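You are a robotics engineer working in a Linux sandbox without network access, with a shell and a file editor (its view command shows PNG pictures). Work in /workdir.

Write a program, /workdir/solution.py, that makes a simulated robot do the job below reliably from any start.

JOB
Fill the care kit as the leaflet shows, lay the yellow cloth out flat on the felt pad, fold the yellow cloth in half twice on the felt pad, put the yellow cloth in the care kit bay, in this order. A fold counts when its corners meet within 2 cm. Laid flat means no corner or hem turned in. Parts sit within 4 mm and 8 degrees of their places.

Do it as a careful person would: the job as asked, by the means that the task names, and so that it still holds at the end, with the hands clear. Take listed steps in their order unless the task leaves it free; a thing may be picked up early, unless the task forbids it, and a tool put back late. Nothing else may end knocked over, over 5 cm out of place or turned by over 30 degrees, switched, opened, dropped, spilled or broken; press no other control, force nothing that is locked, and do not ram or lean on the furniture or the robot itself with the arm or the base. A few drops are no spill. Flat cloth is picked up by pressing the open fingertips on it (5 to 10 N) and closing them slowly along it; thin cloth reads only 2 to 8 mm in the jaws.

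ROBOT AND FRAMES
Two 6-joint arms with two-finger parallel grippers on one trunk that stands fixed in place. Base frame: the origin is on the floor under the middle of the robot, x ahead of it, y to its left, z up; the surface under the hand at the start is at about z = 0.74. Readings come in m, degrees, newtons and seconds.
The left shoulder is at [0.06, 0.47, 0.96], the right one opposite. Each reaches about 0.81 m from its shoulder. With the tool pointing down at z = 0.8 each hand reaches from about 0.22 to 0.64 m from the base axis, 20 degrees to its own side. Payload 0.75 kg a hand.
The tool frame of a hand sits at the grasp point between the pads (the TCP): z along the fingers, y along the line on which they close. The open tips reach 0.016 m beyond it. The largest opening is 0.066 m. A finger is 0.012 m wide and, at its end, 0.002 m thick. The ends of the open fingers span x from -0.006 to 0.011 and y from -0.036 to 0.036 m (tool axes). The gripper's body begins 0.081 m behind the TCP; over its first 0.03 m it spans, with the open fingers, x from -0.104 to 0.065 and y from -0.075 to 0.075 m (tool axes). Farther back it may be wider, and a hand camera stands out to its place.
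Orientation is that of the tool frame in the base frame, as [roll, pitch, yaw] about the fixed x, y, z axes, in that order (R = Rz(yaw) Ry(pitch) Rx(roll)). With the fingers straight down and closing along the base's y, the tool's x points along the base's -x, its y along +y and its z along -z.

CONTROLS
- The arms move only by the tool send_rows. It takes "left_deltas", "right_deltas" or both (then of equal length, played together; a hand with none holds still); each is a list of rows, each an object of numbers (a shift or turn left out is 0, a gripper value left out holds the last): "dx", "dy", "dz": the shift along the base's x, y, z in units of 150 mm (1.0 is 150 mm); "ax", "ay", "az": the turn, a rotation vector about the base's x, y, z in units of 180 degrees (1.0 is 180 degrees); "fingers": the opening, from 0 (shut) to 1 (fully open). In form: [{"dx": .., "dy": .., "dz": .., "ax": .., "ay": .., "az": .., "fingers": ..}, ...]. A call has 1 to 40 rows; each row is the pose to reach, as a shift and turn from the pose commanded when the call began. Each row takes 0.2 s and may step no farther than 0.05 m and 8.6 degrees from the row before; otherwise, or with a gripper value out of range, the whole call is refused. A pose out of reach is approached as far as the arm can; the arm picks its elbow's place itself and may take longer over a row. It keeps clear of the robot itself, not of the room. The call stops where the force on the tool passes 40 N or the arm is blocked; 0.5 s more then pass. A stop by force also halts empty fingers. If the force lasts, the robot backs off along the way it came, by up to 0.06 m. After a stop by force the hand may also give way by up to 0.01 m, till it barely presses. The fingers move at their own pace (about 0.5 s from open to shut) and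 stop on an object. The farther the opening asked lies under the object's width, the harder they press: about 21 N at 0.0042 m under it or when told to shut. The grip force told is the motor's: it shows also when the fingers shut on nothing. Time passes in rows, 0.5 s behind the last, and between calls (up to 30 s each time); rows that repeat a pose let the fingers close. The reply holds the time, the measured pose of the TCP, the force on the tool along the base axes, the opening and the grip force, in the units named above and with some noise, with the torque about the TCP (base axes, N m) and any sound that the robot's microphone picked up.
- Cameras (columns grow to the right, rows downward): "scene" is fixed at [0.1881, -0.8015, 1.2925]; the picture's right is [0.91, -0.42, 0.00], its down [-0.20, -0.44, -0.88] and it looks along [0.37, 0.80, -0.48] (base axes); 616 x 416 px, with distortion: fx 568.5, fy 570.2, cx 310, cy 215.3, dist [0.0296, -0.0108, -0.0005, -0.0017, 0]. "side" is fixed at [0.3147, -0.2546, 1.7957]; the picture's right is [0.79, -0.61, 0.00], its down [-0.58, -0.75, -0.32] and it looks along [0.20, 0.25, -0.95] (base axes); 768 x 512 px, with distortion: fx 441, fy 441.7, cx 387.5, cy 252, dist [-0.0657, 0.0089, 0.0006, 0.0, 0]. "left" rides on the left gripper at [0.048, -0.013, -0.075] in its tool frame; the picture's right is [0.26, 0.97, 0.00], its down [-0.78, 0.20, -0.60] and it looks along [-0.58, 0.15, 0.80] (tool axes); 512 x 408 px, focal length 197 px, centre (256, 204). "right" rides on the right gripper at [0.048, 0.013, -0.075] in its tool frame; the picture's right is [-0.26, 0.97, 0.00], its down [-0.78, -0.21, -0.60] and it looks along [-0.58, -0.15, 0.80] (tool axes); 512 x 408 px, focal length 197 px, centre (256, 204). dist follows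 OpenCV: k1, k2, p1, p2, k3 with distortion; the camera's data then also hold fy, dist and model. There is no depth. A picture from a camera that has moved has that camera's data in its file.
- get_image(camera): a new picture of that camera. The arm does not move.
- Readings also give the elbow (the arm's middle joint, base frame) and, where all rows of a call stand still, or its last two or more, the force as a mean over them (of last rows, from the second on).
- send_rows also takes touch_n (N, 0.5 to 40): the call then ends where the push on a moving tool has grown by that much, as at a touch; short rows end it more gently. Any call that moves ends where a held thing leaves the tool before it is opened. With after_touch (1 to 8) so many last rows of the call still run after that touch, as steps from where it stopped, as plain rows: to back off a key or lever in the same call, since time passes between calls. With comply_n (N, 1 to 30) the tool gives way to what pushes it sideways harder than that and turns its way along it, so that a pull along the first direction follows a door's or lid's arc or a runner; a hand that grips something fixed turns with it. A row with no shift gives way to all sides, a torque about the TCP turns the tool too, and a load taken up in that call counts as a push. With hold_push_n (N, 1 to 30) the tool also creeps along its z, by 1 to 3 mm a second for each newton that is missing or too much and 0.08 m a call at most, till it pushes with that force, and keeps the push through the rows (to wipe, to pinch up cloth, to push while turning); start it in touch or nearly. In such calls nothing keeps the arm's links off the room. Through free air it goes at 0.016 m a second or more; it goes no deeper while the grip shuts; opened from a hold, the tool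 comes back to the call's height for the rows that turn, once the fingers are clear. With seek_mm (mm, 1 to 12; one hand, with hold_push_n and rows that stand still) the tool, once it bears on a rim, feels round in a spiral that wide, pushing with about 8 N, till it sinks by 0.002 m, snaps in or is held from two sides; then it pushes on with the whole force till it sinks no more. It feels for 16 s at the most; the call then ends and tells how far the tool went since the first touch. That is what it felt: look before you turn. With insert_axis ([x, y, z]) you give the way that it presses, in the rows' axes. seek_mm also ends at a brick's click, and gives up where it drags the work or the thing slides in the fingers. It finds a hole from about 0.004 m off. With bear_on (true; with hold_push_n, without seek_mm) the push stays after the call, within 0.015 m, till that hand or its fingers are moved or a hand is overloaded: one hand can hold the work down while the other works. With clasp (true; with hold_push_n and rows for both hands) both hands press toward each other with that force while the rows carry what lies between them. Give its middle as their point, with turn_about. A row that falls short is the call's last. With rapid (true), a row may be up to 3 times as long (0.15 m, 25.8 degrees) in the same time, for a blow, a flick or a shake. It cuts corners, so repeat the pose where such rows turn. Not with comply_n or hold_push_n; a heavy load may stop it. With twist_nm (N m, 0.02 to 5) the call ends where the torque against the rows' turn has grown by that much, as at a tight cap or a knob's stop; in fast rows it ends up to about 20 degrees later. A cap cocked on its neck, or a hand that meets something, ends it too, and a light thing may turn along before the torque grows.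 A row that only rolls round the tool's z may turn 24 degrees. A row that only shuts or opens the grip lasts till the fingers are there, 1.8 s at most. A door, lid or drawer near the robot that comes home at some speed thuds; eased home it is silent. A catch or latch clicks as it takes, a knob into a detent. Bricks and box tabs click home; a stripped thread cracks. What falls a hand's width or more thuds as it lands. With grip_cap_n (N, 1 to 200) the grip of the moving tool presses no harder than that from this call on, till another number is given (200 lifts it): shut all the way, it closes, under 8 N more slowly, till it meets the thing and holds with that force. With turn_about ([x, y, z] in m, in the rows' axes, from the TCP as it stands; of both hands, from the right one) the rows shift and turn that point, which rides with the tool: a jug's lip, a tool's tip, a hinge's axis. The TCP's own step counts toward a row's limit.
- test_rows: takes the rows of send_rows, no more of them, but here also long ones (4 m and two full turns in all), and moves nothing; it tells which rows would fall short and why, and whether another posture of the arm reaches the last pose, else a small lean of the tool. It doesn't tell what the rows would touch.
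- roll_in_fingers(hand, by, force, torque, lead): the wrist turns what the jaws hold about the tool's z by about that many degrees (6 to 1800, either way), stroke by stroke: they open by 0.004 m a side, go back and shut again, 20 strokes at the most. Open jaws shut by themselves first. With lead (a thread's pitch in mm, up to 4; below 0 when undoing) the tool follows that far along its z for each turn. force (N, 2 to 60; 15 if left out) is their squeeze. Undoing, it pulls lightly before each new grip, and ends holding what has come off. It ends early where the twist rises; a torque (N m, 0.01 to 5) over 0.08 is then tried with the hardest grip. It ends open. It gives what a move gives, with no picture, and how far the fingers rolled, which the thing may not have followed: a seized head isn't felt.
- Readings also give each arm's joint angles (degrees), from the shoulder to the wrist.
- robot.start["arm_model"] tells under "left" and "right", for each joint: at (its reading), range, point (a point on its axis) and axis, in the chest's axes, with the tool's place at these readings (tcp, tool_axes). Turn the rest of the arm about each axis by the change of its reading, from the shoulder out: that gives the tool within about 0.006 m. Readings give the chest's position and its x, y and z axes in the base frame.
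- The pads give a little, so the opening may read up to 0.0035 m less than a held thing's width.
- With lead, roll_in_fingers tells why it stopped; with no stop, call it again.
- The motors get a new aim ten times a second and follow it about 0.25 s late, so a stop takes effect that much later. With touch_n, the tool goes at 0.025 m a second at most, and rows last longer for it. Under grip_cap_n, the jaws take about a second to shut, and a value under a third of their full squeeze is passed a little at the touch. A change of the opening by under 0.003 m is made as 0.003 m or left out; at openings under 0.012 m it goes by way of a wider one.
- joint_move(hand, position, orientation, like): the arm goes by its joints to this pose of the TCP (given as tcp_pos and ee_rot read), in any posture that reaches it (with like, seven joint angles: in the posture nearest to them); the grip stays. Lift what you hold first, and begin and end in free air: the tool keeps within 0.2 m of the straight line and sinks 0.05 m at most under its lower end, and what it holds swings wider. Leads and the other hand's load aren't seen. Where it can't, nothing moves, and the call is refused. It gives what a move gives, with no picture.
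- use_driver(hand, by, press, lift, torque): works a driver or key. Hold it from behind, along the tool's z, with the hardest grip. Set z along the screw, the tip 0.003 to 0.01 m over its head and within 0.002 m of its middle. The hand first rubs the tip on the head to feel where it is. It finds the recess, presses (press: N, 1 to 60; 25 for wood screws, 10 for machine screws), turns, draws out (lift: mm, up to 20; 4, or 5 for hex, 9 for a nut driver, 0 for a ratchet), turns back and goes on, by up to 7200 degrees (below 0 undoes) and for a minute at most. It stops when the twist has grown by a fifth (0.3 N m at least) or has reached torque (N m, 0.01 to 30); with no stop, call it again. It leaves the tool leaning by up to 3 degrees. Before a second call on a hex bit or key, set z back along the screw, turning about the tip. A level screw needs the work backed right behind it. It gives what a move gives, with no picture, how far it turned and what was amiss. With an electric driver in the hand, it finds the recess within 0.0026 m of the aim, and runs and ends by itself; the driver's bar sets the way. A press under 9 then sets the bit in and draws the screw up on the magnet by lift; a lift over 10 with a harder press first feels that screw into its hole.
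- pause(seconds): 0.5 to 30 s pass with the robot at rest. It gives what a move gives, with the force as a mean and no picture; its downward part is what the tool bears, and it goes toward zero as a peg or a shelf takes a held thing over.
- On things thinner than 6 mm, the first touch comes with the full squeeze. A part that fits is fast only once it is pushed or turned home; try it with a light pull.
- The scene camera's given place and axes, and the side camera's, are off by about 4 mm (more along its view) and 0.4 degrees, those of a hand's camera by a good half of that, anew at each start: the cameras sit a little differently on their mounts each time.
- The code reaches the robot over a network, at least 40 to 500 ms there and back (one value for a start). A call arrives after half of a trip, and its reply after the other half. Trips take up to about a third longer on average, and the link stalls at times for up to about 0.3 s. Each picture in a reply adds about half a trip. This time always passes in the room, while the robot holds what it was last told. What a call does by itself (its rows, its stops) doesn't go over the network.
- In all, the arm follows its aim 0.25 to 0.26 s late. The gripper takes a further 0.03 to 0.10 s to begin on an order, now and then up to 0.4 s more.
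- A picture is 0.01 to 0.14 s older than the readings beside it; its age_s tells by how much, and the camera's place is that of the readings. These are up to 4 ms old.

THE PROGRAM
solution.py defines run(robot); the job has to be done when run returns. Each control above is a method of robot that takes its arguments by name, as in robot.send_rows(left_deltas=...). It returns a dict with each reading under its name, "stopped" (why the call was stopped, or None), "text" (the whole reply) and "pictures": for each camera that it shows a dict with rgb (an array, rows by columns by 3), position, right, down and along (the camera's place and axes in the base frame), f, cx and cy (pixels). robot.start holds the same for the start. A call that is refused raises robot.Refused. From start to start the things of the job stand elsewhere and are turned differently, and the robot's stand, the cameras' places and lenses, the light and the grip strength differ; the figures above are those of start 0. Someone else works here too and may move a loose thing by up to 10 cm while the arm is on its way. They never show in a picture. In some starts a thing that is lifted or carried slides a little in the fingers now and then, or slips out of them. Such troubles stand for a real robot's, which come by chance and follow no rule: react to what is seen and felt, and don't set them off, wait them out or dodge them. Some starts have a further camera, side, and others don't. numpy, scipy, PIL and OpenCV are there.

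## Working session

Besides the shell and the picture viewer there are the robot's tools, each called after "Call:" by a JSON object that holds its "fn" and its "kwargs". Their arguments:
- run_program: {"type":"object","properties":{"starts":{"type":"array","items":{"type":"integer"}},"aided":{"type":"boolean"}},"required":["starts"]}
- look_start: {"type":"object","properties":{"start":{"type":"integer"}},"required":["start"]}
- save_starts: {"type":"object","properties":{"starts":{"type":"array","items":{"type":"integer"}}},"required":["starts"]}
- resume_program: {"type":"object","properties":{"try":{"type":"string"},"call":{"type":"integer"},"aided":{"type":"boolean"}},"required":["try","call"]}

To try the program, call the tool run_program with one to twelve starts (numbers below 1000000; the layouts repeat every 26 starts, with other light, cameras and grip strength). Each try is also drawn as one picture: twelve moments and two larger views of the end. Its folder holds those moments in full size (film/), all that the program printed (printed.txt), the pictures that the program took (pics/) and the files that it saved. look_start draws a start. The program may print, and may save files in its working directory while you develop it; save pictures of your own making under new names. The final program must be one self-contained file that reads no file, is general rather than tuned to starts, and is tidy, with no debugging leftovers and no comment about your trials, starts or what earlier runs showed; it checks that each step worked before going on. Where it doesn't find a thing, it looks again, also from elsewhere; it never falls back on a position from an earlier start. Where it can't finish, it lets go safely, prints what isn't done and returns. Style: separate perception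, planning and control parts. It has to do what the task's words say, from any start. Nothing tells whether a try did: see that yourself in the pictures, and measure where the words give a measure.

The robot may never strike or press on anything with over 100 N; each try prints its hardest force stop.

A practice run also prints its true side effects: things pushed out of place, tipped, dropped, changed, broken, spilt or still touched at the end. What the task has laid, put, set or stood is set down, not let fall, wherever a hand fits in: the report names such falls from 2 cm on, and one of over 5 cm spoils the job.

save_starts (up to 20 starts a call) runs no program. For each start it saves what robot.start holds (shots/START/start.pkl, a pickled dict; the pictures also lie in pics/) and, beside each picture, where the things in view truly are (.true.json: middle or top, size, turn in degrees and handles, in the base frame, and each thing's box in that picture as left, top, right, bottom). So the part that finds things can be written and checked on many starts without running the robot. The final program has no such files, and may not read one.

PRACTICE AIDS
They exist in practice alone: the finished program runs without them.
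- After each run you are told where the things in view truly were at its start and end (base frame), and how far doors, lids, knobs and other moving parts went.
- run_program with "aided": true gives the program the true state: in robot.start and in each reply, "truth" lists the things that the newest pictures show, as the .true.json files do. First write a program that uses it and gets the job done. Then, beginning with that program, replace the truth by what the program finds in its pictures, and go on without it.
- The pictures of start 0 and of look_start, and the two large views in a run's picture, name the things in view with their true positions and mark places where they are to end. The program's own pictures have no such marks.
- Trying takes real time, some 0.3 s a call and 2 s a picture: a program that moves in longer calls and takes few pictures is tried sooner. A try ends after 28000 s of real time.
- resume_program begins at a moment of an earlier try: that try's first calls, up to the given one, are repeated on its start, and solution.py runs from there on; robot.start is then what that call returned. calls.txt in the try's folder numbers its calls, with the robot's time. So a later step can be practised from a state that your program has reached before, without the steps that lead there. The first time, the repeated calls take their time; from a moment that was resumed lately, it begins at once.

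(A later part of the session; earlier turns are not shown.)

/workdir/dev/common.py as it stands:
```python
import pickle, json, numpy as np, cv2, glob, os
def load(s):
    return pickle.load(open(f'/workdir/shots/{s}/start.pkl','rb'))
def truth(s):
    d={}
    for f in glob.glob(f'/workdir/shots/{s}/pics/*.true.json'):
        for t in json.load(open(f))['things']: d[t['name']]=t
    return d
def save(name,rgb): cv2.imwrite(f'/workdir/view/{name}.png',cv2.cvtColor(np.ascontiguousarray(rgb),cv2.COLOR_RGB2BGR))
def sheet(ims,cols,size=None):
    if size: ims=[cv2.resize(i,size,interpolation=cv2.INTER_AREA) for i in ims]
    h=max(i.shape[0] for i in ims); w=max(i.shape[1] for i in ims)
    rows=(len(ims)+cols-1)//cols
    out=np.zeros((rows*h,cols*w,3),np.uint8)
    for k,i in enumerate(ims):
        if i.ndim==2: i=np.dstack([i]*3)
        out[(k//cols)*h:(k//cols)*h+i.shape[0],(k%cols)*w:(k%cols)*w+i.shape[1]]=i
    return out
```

Call:
{"fn": "save_starts", "kwargs": {"starts": [26,27,55,108,213,1000,5003,77777]}}

```text
shots/26: start.pkl, pics/000_scene.true.json, pics/000_right.true.json, pics/000_left.true.json, pics/000_side.true.json
shots/27: start.pkl, pics/000_scene.true.json, pics/000_right.true.json, pics/000_left.true.json, pics/000_side.true.json
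shots/55: start.pkl, pics/000_scene.true.json, pics/000_right.true.json, pics/000_left.true.json, pics/000_side.true.json
shots/108: start.pkl, pics/000_scene.true.json, pics/000_right.true.json, pics/000_left.true.json, pics/000_side.true.json
shots/213: start.pkl, pics/000_scene.true.json, pics/000_right.true.json, pics/000_left.true.json, pics/000_side.true.json
shots/1000: start.pkl, pics/000_scene.true.json, pics/000_right.true.json, pics/000_left.true.json, pics/000_side.true.json
shots/5003: start.pkl, pics/000_scene.true.json, pics/000_right.true.json, pics/000_left.true.json, pics/000_side.true.json
shots/77777: start.pkl, pics/000_scene.true.json, pics/000_right.true.json, pics/000_left.true.json, pics/000_side.true.json
```

```bash
cd /workdir; cat > dev/xlib.py <<'E'
"""experiment helpers (development only)"""
import numpy as np, pickle, time
from scipy.spatial.transform import Rotation as Rot
def toolR(psi,theta):
    t=np.radians(theta)
    R=np.array([[-np.cos(t),0,np.sin(t)],[0,1,0],[-np.sin(t),0,-np.cos(t)]])
    return Rot.from_euler('z',psi,degrees=True).as_matrix()@R
def rpy(R): return Rot.from_matrix(R).as_euler('xyz',degrees=True).tolist()
def fromrpy(e): return Rot.from_euler('xyz',e,degrees=True).as_matrix()
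class X:
    def __init__(s,robot):
        s.r=robot; s.last=robot.start; s.log=[]; s.cmd={}
        if 'left_tcp_pos' not in s.last: s.last=robot.pause(seconds=0.5)
        for h in('left','right'): s.cmd[h]=s.pose(h)
    def pose(s,h): return np.array(s.last[h+'_tcp_pos']),fromrpy(s.last[h+'_ee_rot'])
    def jm(s,h,p,R,like=None):
        kw={'like':like} if like is not None else {}
        try: s.last=s.r.joint_move(hand=h,position=list(map(float,p)),orientation=rpy(R),**kw)
        except s.r.Refused as e: print('refused',p,e); return False
        s.cmd[h]=(np.array(p,float),R); return True
    def path(s,h,pts,f=None,step=0.03,hold=0,**kw):
        p0,R0=s.cmd[h]; rows=[]; a,A=p0,R0
        for p,R in pts:
            p=np.array(p,float); R=A if R is None else R
            w=Rot.from_matrix(R@A.T).as_rotvec()
            n=int(max(1,np.ceil(np.linalg.norm(p-a)/step),np.ceil(np.degrees(np.linalg.norm(w))/7)))
            for i in range(1,n+1):
                d=(a+(p-a)*i/n-p0)/0.15; v=(Rot.from_rotvec(w*i/n)*Rot.from_matrix(A@R0.T)).as_rotvec()/np.pi
                rows.append(dict(dx=d[0],dy=d[1],dz=d[2],ax=v[0],ay=v[1],az=v[2]))
            a,A=p,R
        rows+= [dict(rows[-1]) for _ in range(hold)]
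        rows=[{k:float(v) for k,v in r.items()} for r in rows]
        if f is not None:
            for r in rows: r['fingers']=f
        s.last=s.r.send_rows(**{h+'_deltas':rows},**kw)
        s.cmd[h]=(a,A)
        if s.last['stopped']: print('STOP',s.last['stopped']); s.cmd[h]=s.pose(h)
        return s.last
    def go(s,h,p,R=None,**kw): return s.path(h,[(p,R)],**kw)
    def rel(s,h,d,**kw): return s.go(h,s.cmd[h][0]+np.array(d),**kw)
    def grip(s,h,f,n=1,**kw):
        s.last=s.r.send_rows(**{h+'_deltas':[{'fingers':float(f)}]*n},**kw); return s.last
    def snap(s,*cams,tag=''):
        e={'tag':tag,'read':{k:v for k,v in s.last.items() if k not in('pictures','truth')},'pics':{},'cmd':dict(s.cmd)}
        for c in cams:
            r=s.r.get_image(camera=c); e['pics'][c]=r['pictures'][c]; e['truth']=r.get('truth')
        s.log.append(e); return e
    def show(s,h,tag=''):
        l=s.last; print(tag,'t',l['clock'],'p',l[h+'_tcp_pos'],'cmd',s.cmd[h][0].round(4),'rot',l[h+'_ee_rot'],'F',l[h+'_contact_force'],'gap',l[h+'_finger_gap'],l[h+'_finger_force'],'q',l[h+'_joint angles'])
    def done(s): pickle.dump(s.log,open('log.pkl','wb'))
E
cat > solution.py <<'E'
import sys; sys.path.insert(0,'/workdir/dev')
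from xlib import *
def run(robot):
    x=X(robot)
    T={t['name']:t for t in robot.start['truth']}
    c=np.array(T['care kit tray']['centre'])
    for h,sg in(('right',1),('left',-1)):
        other='left' if h=='right' else 'right'
        x.jm(other,[0.35,0.47*sg,1.02],toolR(0,0))
        for dx,dy,z,psi,th in [(-0.1,0,1.0,0,0),(-0.05,0,0.92,0,0),(-0.02,0,0.86,0,10),(0.04,0,0.86,20,20),(0.06,0,0.83,0,40),(0.06,0,0.82,40,40),(0.06,0,0.82,0,60),(0.0,0,0.9,-40,30),(0,0,0.9,90,20),(0,0,0.9,40,0),(-0.1,-0.1,0.9,40,0),(-0.15,-0.1,0.9,40,30),(-0.05,0,0.92,0,0)]:
            p=np.array([c[0]+dx,c[1]+dy*sg+(0.10 if h=='left' else 0),z])
            if x.jm(h,p,toolR(psi*sg,th)):
                x.show(h,f'{h} {psi} {th}')
                x.snap(h,'scene','side',tag=h)
    x.done()
E
```

```text
(no output)
```

Call:
{"fn": "run_program", "kwargs": {"starts": [5], "aided": true}}

```text
start 5: the program ran to its end; ended at 39 s after 70 calls; force stops 0; side effects: none; picture: runs/005_start5/film.png
truly, at the start (base frame, m): care kit tray middle [0.518, -0.095, 0.753], turned -93.0 degrees; small oil bottle middle [0.682, -0.248, 0.783], turned -70.0 degrees; beeswax tin middle [0.628, -0.343, 0.752], turned -80.0 degrees; round wax dauber middle [0.541, -0.276, 0.776], turned -91.0 degrees; cork rubbing block middle [0.523, -0.351, 0.756], turned -86.0 degrees; cream filler stick middle [0.42, -0.332, 0.774], turned -96.0 degrees; orange filler stick middle [0.466, -0.286, 0.774], turned -96.0 degrees; red filler stick middle [0.461, -0.336, 0.774], turned -96.0 degrees; black filler stick middle [0.425, -0.282, 0.774], turned -96.0 degrees; yellow cloth middle [0.54, 0.24, 0.763], its own corners [[0.505, 0.229, 0.744], [0.56, 0.159, 0.744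], [0.48, 0.21, 0.769], [0.612, 0.332, 0.748]], 20% lying open; felt pad top [0.555, 0.215, 0.743], turned -90.0 degrees; care kit bay top [0.464, -0.092, 0.746], turned -93.0 degrees; wax stick block middle [0.443, -0.309, 0.749], turned -96.0 degrees
truly, at the end (base frame, m): care kit tray middle [0.518, -0.095, 0.753], turned -93.0 degrees; small oil bottle middle [0.682, -0.248, 0.783], turned -70.0 degrees; beeswax tin middle [0.628, -0.343, 0.752], turned -80.0 degrees; round wax dauber middle [0.541, -0.276, 0.776], turned -91.0 degrees; cork rubbing block middle [0.523, -0.351, 0.756], turned -86.0 degrees; cream filler stick middle [0.42, -0.332, 0.774], turned -96.0 degrees; orange filler stick middle [0.466, -0.286, 0.774], turned -96.0 degrees; red filler stick middle [0.461, -0.336, 0.774], turned -96.0 degrees; black filler stick middle [0.425, -0.282, 0.774], turned -96.0 degrees; yellow cloth middle [0.54, 0.24, 0.763], its own corners [[0.505, 0.229, 0.744], [0.56, 0.159, 0.744], [0.48, 0.21, 0.769], [0.612, 0.332, 0.748]], 20% lying open; felt pad top [0.555, 0.215, 0.743], turned -90.0 degrees; care kit bay top [0.464, -0.092, 0.746], turned -93.0 degrees; leaflet middle [0.844, 0.111, 0.873], turned -91.0 degrees; wax stick block middle [0.443, -0.309, 0.749], turned -96.0 degrees
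95  0.83 ] rot [-179.8, 39.2, 179.9] F [2.7, 3.4, 4.5] gap 0.0659 0.1 q [43.7, 50.3, 0.0, 64.7, -40.7, 42.5, 69.1]
right 40 40 t 11.4 p [0.5721, -0.0989, 0.7938] cmd [ 0.578 -0.095  0.82 ] rot [179.8, 37.5, -140.2] F [12.9, 9.3, -5.7] gap 0.0659 0.1 q [34.9, 47.5, 0.0, 76.1, 9.5, 19.2, -12.8]
right 0 60 t 14.2 p [0.577, -0.097, 0.8128] cmd [ 0.578 -0.095  0.82 ] rot [-179.1, 59.4, -179.1] F [-1.8, -1.6, 2.6] gap 0.0659 0.0 q [47.3, 51.7, 0.0, 76.3, 94.0, -39.4, -66.6]
right -40 30 t 17.8 p [0.5168, -0.0969, 0.8861] cmd [ 0.518 -0.095  0.9  ] rot [-178.7, 29.4, 140.7] F [7.8, 9.2, 0.8] gap 0.0659 0.0 q [48.8, 56.7, 0.0, 36.1, -29.4, 88.0, 89.7]
right 90 20 t 20.8 p [0.5143, -0.0969, 0.8761] cmd [ 0.518 -0.095  0.9  ] rot [177.7, 18.4, -90.6] F [18.6, 13.4, -0.4] gap 0.0659 0.0 q [33.9, 47.5, 0.0, 52.8, 17.2, 71.9, -60.2]
right 40 0 t 22.7 p [0.5143, -0.0984, 0.8879] cmd [ 0.518 -0.095  0.9  ] rot [179.8, -1.3, -140.0] F [-6.1, -5.9, 0.2] gap 0.0659 0.1 q [39.2, 64.5, 0.0, 15.5, 0.2, 101.4, -0.8]
right 40 0 t 25.3 p [0.4164, -0.194, 0.8873] cmd [ 0.418 -0.195  0.9  ] rot [179.8, -1.6, -140.2] F [11.3, 8.9, -2.2] gap 0.0659 0.2 q [37.7, 25.1, 0.0, 88.3, 0.2, 68.2, -2.2]
right 40 30 t 27.5 p [0.3668, -0.1968, 0.8893] cmd [ 0.368 -0.195  0.9  ] rot [-179.7, 28.4, -139.9] F [7.9, 6.7, -2.0] gap 0.0659 0.0 q [42.3, 4.6, 0.0, 124.5, -3.4, 22.6, 5.0]
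right 0 0 t 30.1 p [0.4665, -0.098, 0.9108] cmd [ 0.468 -0.095  0.92 ] rot [-179.2, -0.9, -179.6] F [-13.6, -12.5, -1.7] gap 0.0659 0.0 q [42.5, 45.4, 0.0, 48.0, 0.0, 87.8, 42.0]
refused [0.418 0.005 1.   ] it found no way there; nothing moved
refused [0.468 0.005 0.92 ] it found no way there; nothing moved
refused [0.498 0.005 0.86 ] it found no way there; nothing moved
refused [0.558 0.005 0.86 ] it found no way there; nothing moved
left 0 40 t 38.5 p [0.5735, 0.0116, 0.7999] cmd [0.578 0.005 0.83 ] rot [178.1, 37.9, 179.0] F [-1.7, 1.8, -4.8] gap 0.0659 0.1 q [-130.2, -102.1, 0.0, 12.6, 148.6, 68.2, 55.5]
refused [0.578 0.005 0.82 ] it found no way there; nothing moved
refused [0.578 0.005 0.82 ] it found no way there; nothing moved
refused [0.518 0.005 0.9  ] it found no way there; nothing moved
refused [0.518 0.005 0.9  ] it found no way there; nothing moved
refused [0.518 0.005 0.9  ] it found no way there; nothing moved
refused [0.418 0.105 0.9  ] it found no way there; nothing moved
refused [0.368 0.105 0.9  ] it found no way there; nothing moved
refused [0.468 0.005 0.92 ] it found no way there; nothing moved
```

```bash
cd /workdir; head -8 runs/005_start5/printed.txt; tail -32 runs/005_start5/calls.txt | head -24; cd dev; python3 -c "
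from common import *
L=pickle.load(open('../runs/005_start5/log.pkl','rb'))
print(len(L))
save('a',sheet([e['pics'][e['tag']]['rgb'] for e in L[:12]],4))
save('b',sheet([e['pics']['scene']['rgb'] for e in L[:9]],3))
"
```

```text
right 0 0 t 3.1 p [0.4156, -0.0968, 0.9916] cmd [ 0.418 -0.095  1.   ] rot [-179.2, -1.0, -179.9] F [-10.7, -11.7, -4.9] gap 0.0659 0.1 q [46.3, 34.9, 0.0, 51.3, 0.2, 95.1, 46.2]
right 0 0 t 4.4 p [0.4654, -0.0993, 0.9109] cmd [ 0.468 -0.095  0.92 ] rot [-179.1, -1.2, 179.6] F [-13.4, -11.8, -1.7] gap 0.0659 0.0 q [42.4, 45.4, 0.0, 48.0, 0.2, 88.2, 42.7]
right 0 10 t 6.0 p [0.4979, -0.0969, 0.8559] cmd [ 0.498 -0.095  0.86 ] rot [-179.5, 9.3, -180.0] F [2.7, 1.5, 3.5] gap 0.0659 0.1 q [42.7, 47.1, 0.0, 56.0, -7.0, 70.7, 44.7]
right 20 20 t 7.5 p [0.5539, -0.1001, 0.8486] cmd [ 0.558 -0.095  0.86 ] rot [-179.6, 18.1, -160.4] F [-12.3, -11.3, 1.2] gap 0.0659 0.0 q [38.8, 49.6, 0.0, 54.0, -7.2, 59.6, 22.0]
right 0 40 t 9.2 p [0.5771, -0.0968, 0.8248] cmd [ 0.578 -0.095  0.83 ] rot [-179.8, 39.2, 179.9] F [2.7, 3.4, 4.5] gap 0.0659 0.1 q [43.7, 50.3, 0.0, 64.7, -40.7, 42.5, 69.1]
right 40 40 t 11.4 p [0.5721, -0.0989, 0.7938] cmd [ 0.578 -0.095  0.82 ] rot [179.8, 37.5, -140.2] F [12.9, 9.3, -5.7] gap 0.0659 0.1 q [34.9, 47.5, 0.0, 76.1, 9.5, 19.2, -12.8]
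right 0 60 t 14.2 p [0.577, -0.097, 0.8128] cmd [ 0.578 -0.095  0.82 ] rot [-179.1, 59.4, -179.1] F [-1.8, -1.6, 2.6] gap 0.0659 0.0 q [47.3, 51.7, 0.0, 76.3, 94.0, -39.4, -66.6]
right -40 30 t 17.8 p [0.5168, -0.0969, 0.8861] cmd [ 0.518 -0.095  0.9  ] rot [-178.7, 29.4, 140.7] F [7.8, 9.2, 0.8] gap 0.0659 0.0 q [48.8, 56.7, 0.0, 36.1, -29.4, 88.0, 89.7]
27 14.2 s get_image
28 14.3 s get_image
29 14.5 s get_image
30 17.8 s joint_move
31 17.8 s get_image
32 17.9 s get_image
33 18.0 s get_image
34 20.8 s joint_move
35 20.9 s get_image
36 21.0 s get_image
37 21.1 s get_image
38 22.7 s joint_move
39 22.8 s get_image
40 22.9 s get_image
41 23.0 s get_image
42 25.3 s joint_move
43 25.4 s get_image
44 25.5 s get_image
45 25.8 s get_image
46 27.5 s joint_move
47 27.5 s get_image
48 27.6 s get_image
49 27.7 s get_image
50 30.1 s joint_move
14
```

View /workdir/view/a.png

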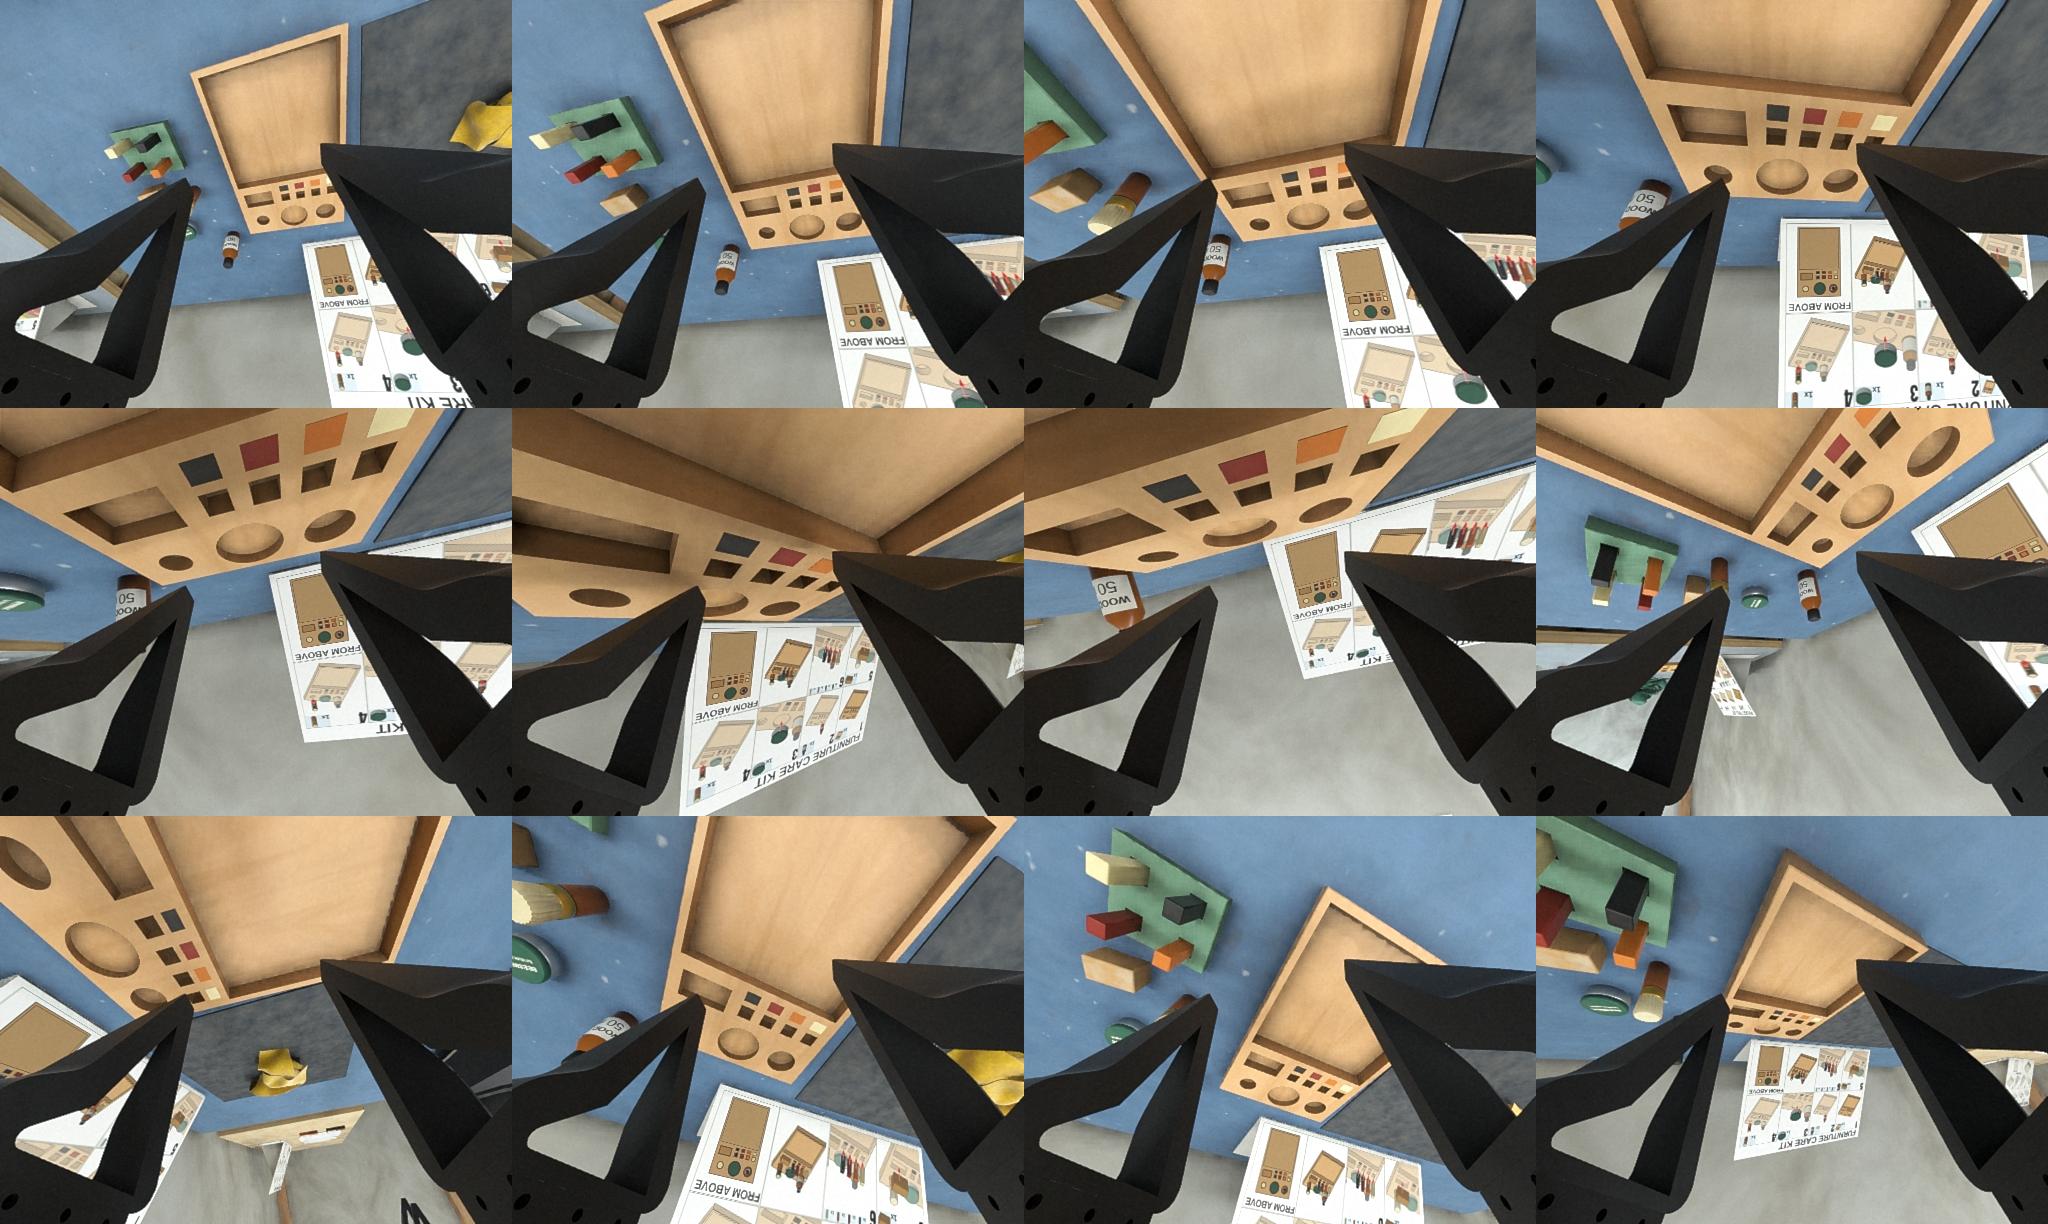

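View /workdir/view/b.png

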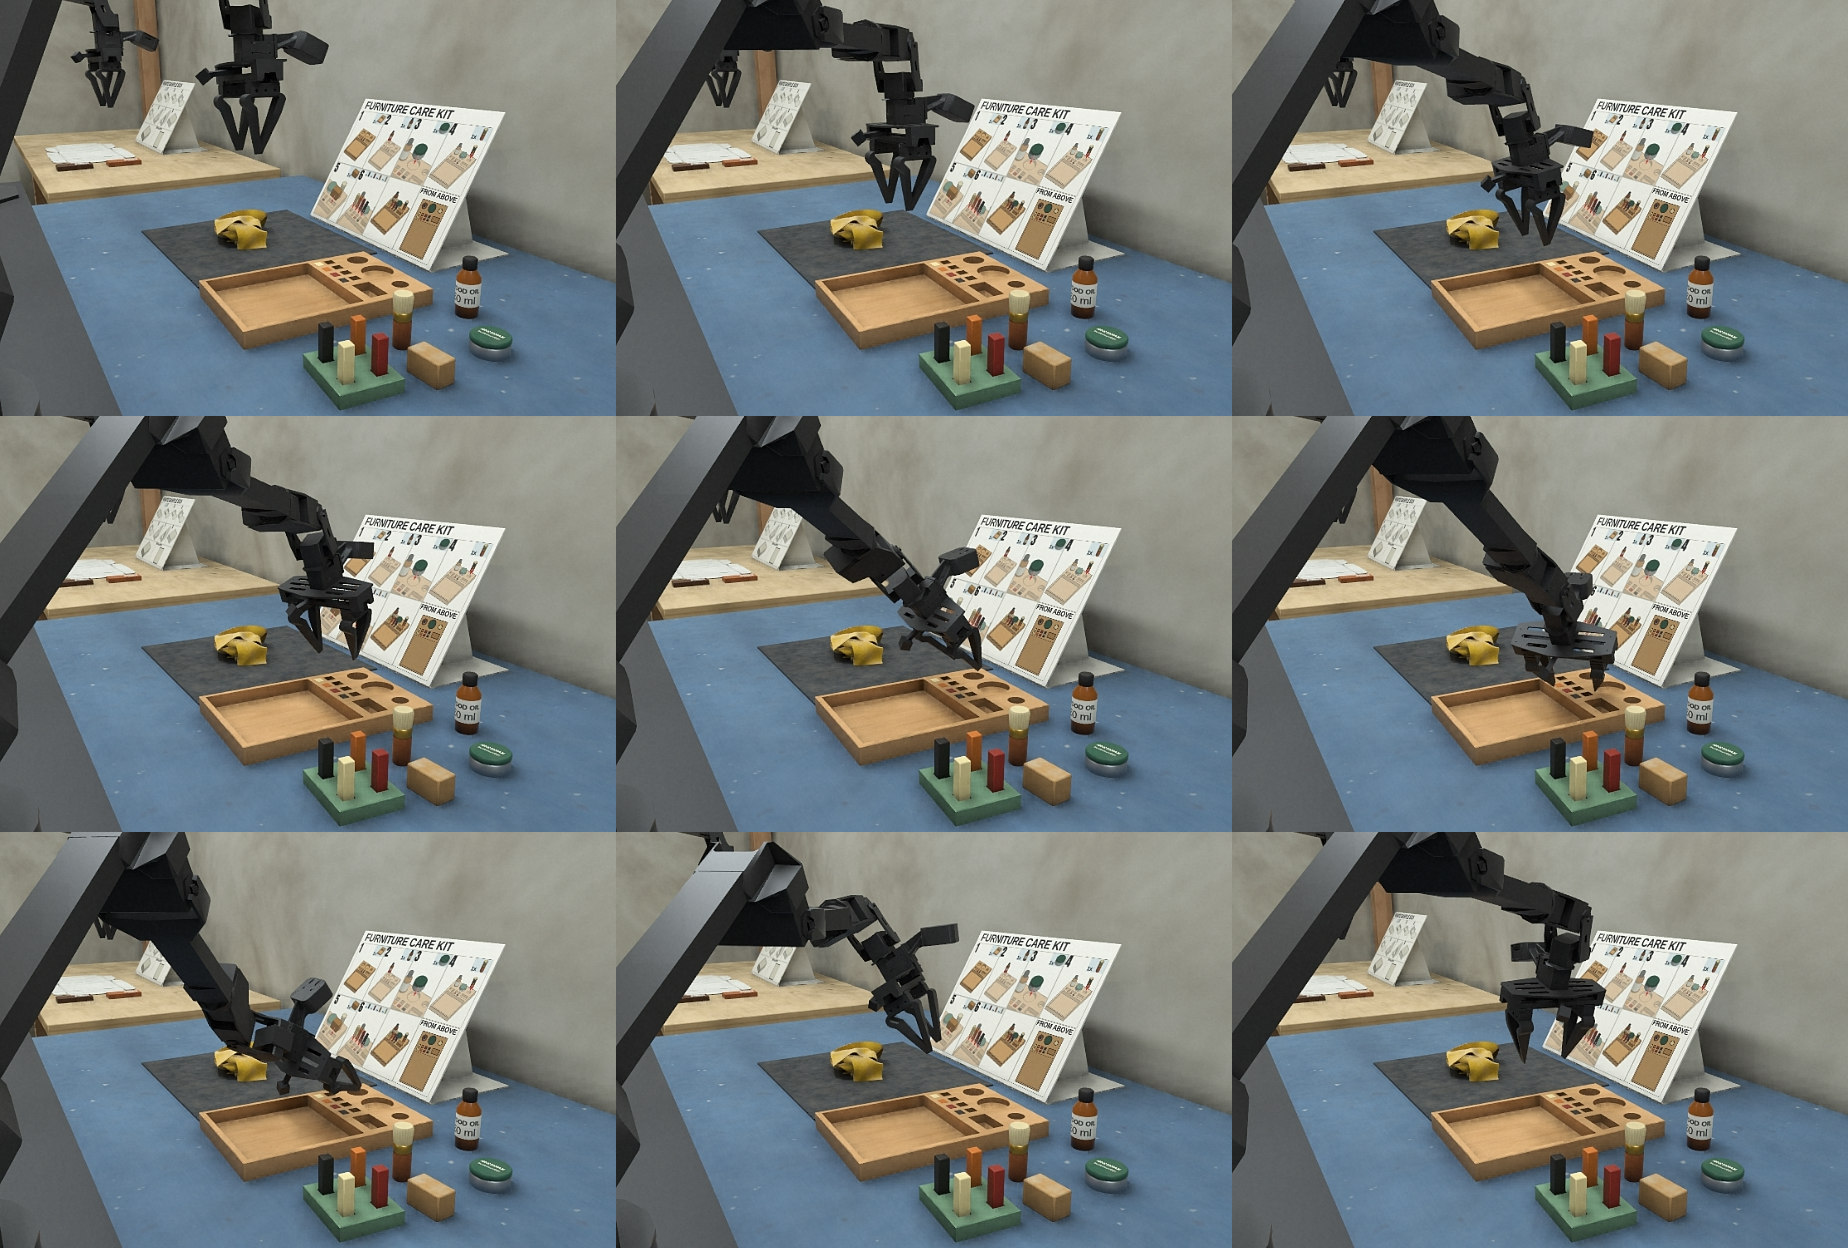

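```bash
cd /workdir/dev; python3 -c "
from common import *
L=pickle.load(open('../runs/005_start5/log.pkl','rb'))
for e in (L[0],L[12],L[13]): print(e['read']['text'])
save('a',sheet([L[12]['pics']['side']['rgb'],L[13]['pics']['side']['rgb']],2))
"
```

```text
clock: 3.1
left_tcp_pos: [0.3503, 0.4699, 1.0142]
left_ee_rot: [180.0, -1.3, -180.0]
left_contact_force: [8.8, 0.0, 2.1]
left_wrist_torque: [0.08, 0.14, -0.02]
left_finger_gap: 0.0659
left_finger_force: 0.1
left_joint angles: [0.1, -11.4, 0.0, 111.3, 0.0, 81.4, 0.0]
left_elbow: [0.0589, 0.4699, 1.2659]
right_tcp_pos: [0.4156, -0.0968, 0.9916]
right_ee_rot: [-179.2, -1.0, -179.9]
right_contact_force: [-10.7, -11.7, -4.9]
right_wrist_torque: [0.01, -0.03, -0.02]
right_finger_gap: 0.0659
right_finger_force: 0.1
right_joint angles: [46.3, 34.9, 0.0, 51.3, 0.2, 95.1, 46.2]
right_elbow: [0.2121, -0.3101, 1.1722]
chest position: [0.0, -0.0, 0.9599]
chest axes: [[1.0, 0.0, 0.0], [0.0, 1.0, 0.0], [0.0, 0.0, 1.0]]
clock: 30.1
left_tcp_pos: [0.349, 0.4696, 1.0146]
left_ee_rot: [-179.9, -1.1, 180.0]
left_contact_force: [2.6, 0.4, -0.3]
left_wrist_torque: [0.0, 0.03, 0.01]
left_finger_gap: 0.0659
left_finger_force: 0.0
left_joint angles: [0.0, -11.7, 0.0, 111.6, 0.1, 81.2, 0.0]
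left_elbow: [0.0569, 0.4701, 1.266]
right_tcp_pos: [0.4665, -0.098, 0.9108]
right_ee_rot: [-179.2, -0.9, -179.6]
right_contact_force: [-13.6, -12.5, -1.7]
right_wrist_torque: [0.1, -0.19, 0.05]
right_finger_gap: 0.0659
right_finger_force: 0.0
right_joint angles: [42.5, 45.4, 0.0, 48.0, 0.0, 87.8, 42.0]
right_elbow: [0.2489, -0.2979, 1.1279]
chest position: [0.0, -0.0, 0.9599]
chest axes: [[1.0, 0.0, 0.0], [0.0, 1.0, 0.0], [0.0, 0.0, 1.0]]
clock: 38.5
left_tcp_pos: [0.5735, 0.0116, 0.7999]
left_ee_rot: [178.1, 37.9, 179.0]
left_contact_force: [-1.7, 1.8, -4.8]
left_wrist_torque: [0.01, 0.24, 0.07]
left_finger_gap: 0.0659
left_finger_force: 0.1
left_joint angles: [-130.2, -102.1, 0.0, 12.6, 148.6, 68.2, 55.5]
left_elbow: [0.257, 0.2359, 0.9551]
right_tcp_pos: [0.3498, -0.4692, 1.0148]
right_ee_rot: [-180.0, -1.3, 179.9]
right_contact_force: [5.8, 0.2, 1.5]
right_wrist_torque: [0.03, 0.15, -0.04]
right_finger_gap: 0.0659
right_finger_force: 0.1
right_joint angles: [0.1, -11.5, 0.0, 111.4, 0.1, 81.4, 0.2]
right_elbow: [0.0591, -0.4701, 1.266]
chest position: [0.0, -0.0, 0.9599]
chest axes: [[1.0, 0.0, 0.0], [0.0, 1.0, 0.0], [0.0, 0.0, 1.0]]
```

View /workdir/view/a.png

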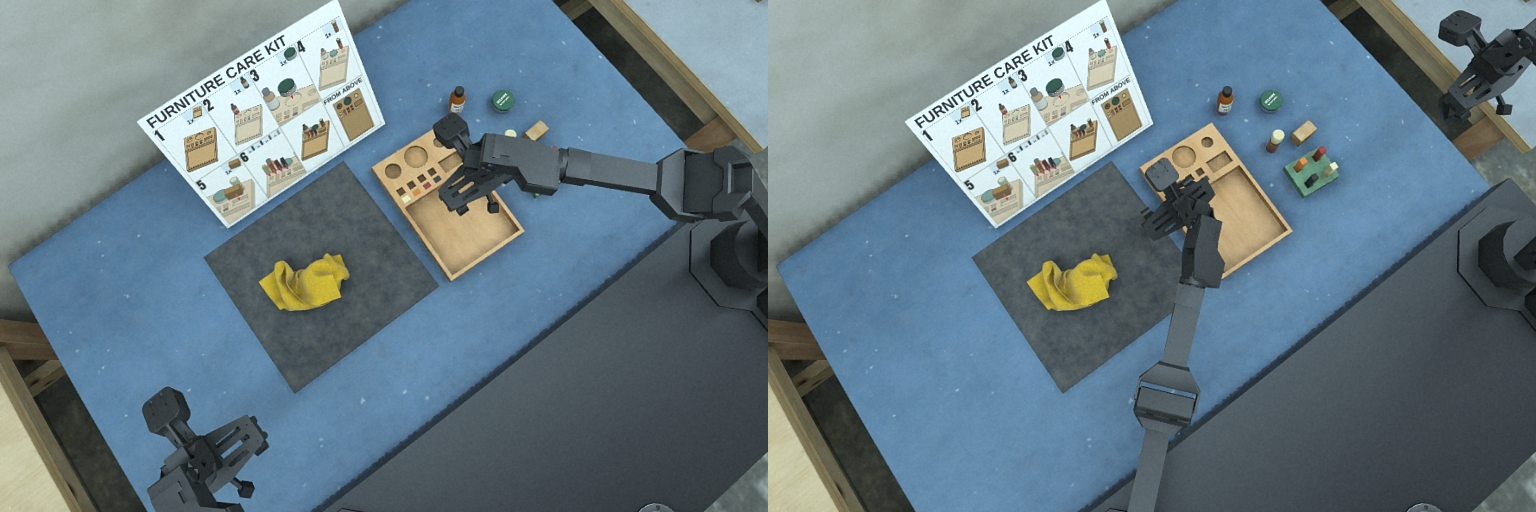

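```bash
cd /workdir/dev; cat > t1.py <<'E'
from common import *
from scipy.spatial.transform import Rotation as Rot
L=pickle.load(open('../runs/005_start5/log.pkl','rb'))
p=L[0]['pics']['right']
K=np.array([[p['f'],0,p['cx']],[0,p['f'],p['cy']],[0,0,1]])
obj=np.array([[-.15,-.096,.026],[-.15,.096,.026],[.15,-.096,.026],[.15,.096,.026]])
img=np.array([[190.5,73],[348,23.5],[247,234],[345,220.5]])
ok,r,t=cv2.solvePnP(obj,img,K,None,flags=cv2.SOLVEPNP_IPPE)
print(cv2.projectPoints(obj,r,t,K,None)[0].reshape(-1,2))
R=cv2.Rodrigues(r)[0]; C=-R.T@t.ravel()
Rt=Rot.from_euler('z',-3,degrees=True).as_matrix()
print(Rt@C+[.518,-.095,.74],p['position']); Rc=Rt@R.T
Rr=np.array([p['right'],p['down'],p['along']]).T
print(np.degrees(Rot.from_matrix(Rc@Rr.T).as_rotvec()))
# rectify side cam
def rect(p,z=.766,res=0.00025):
    u,v=np.meshgrid(np.arange(.16,-0.0,-res),np.arange(.11,-.11,-res),indexing='ij')
    P=np.stack([u,v,0*u],-1)@Rt.T+[.518,-.095,z]
    Rr=np.array([p['right'],p['down'],p['along']]); t=-Rr@p['position']
    K=np.array([[p['f'],0,p['cx']],[0,p.get('fy',p['f']),p['cy']],[0,0,1]])
    q=cv2.projectPoints(P.reshape(-1,3),cv2.Rodrigues(Rr)[0],t,K,p.get('dist'))[0].reshape(*u.shape,2).astype(np.float32)
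    return cv2.remap(p['rgb'],q[...,0],q[...,1],cv2.INTER_CUBIC)
save('a',sheet([rect(load(5)['pictures']['side']),rect(L[9]['pics']['right'])],2))
E
python3 t1.py
```

```text
[[158.33932977 111.74612355]
 [195.07877521 253.15236097]
 [343.1631461   99.47850269]
 [333.85439719 200.1542116 ]]
[ 0.33610741 -0.17101301  0.50818237] [ 0.3682 -0.0831  1.0684]
[-118.98688947  -89.58640413   22.65593462]
```

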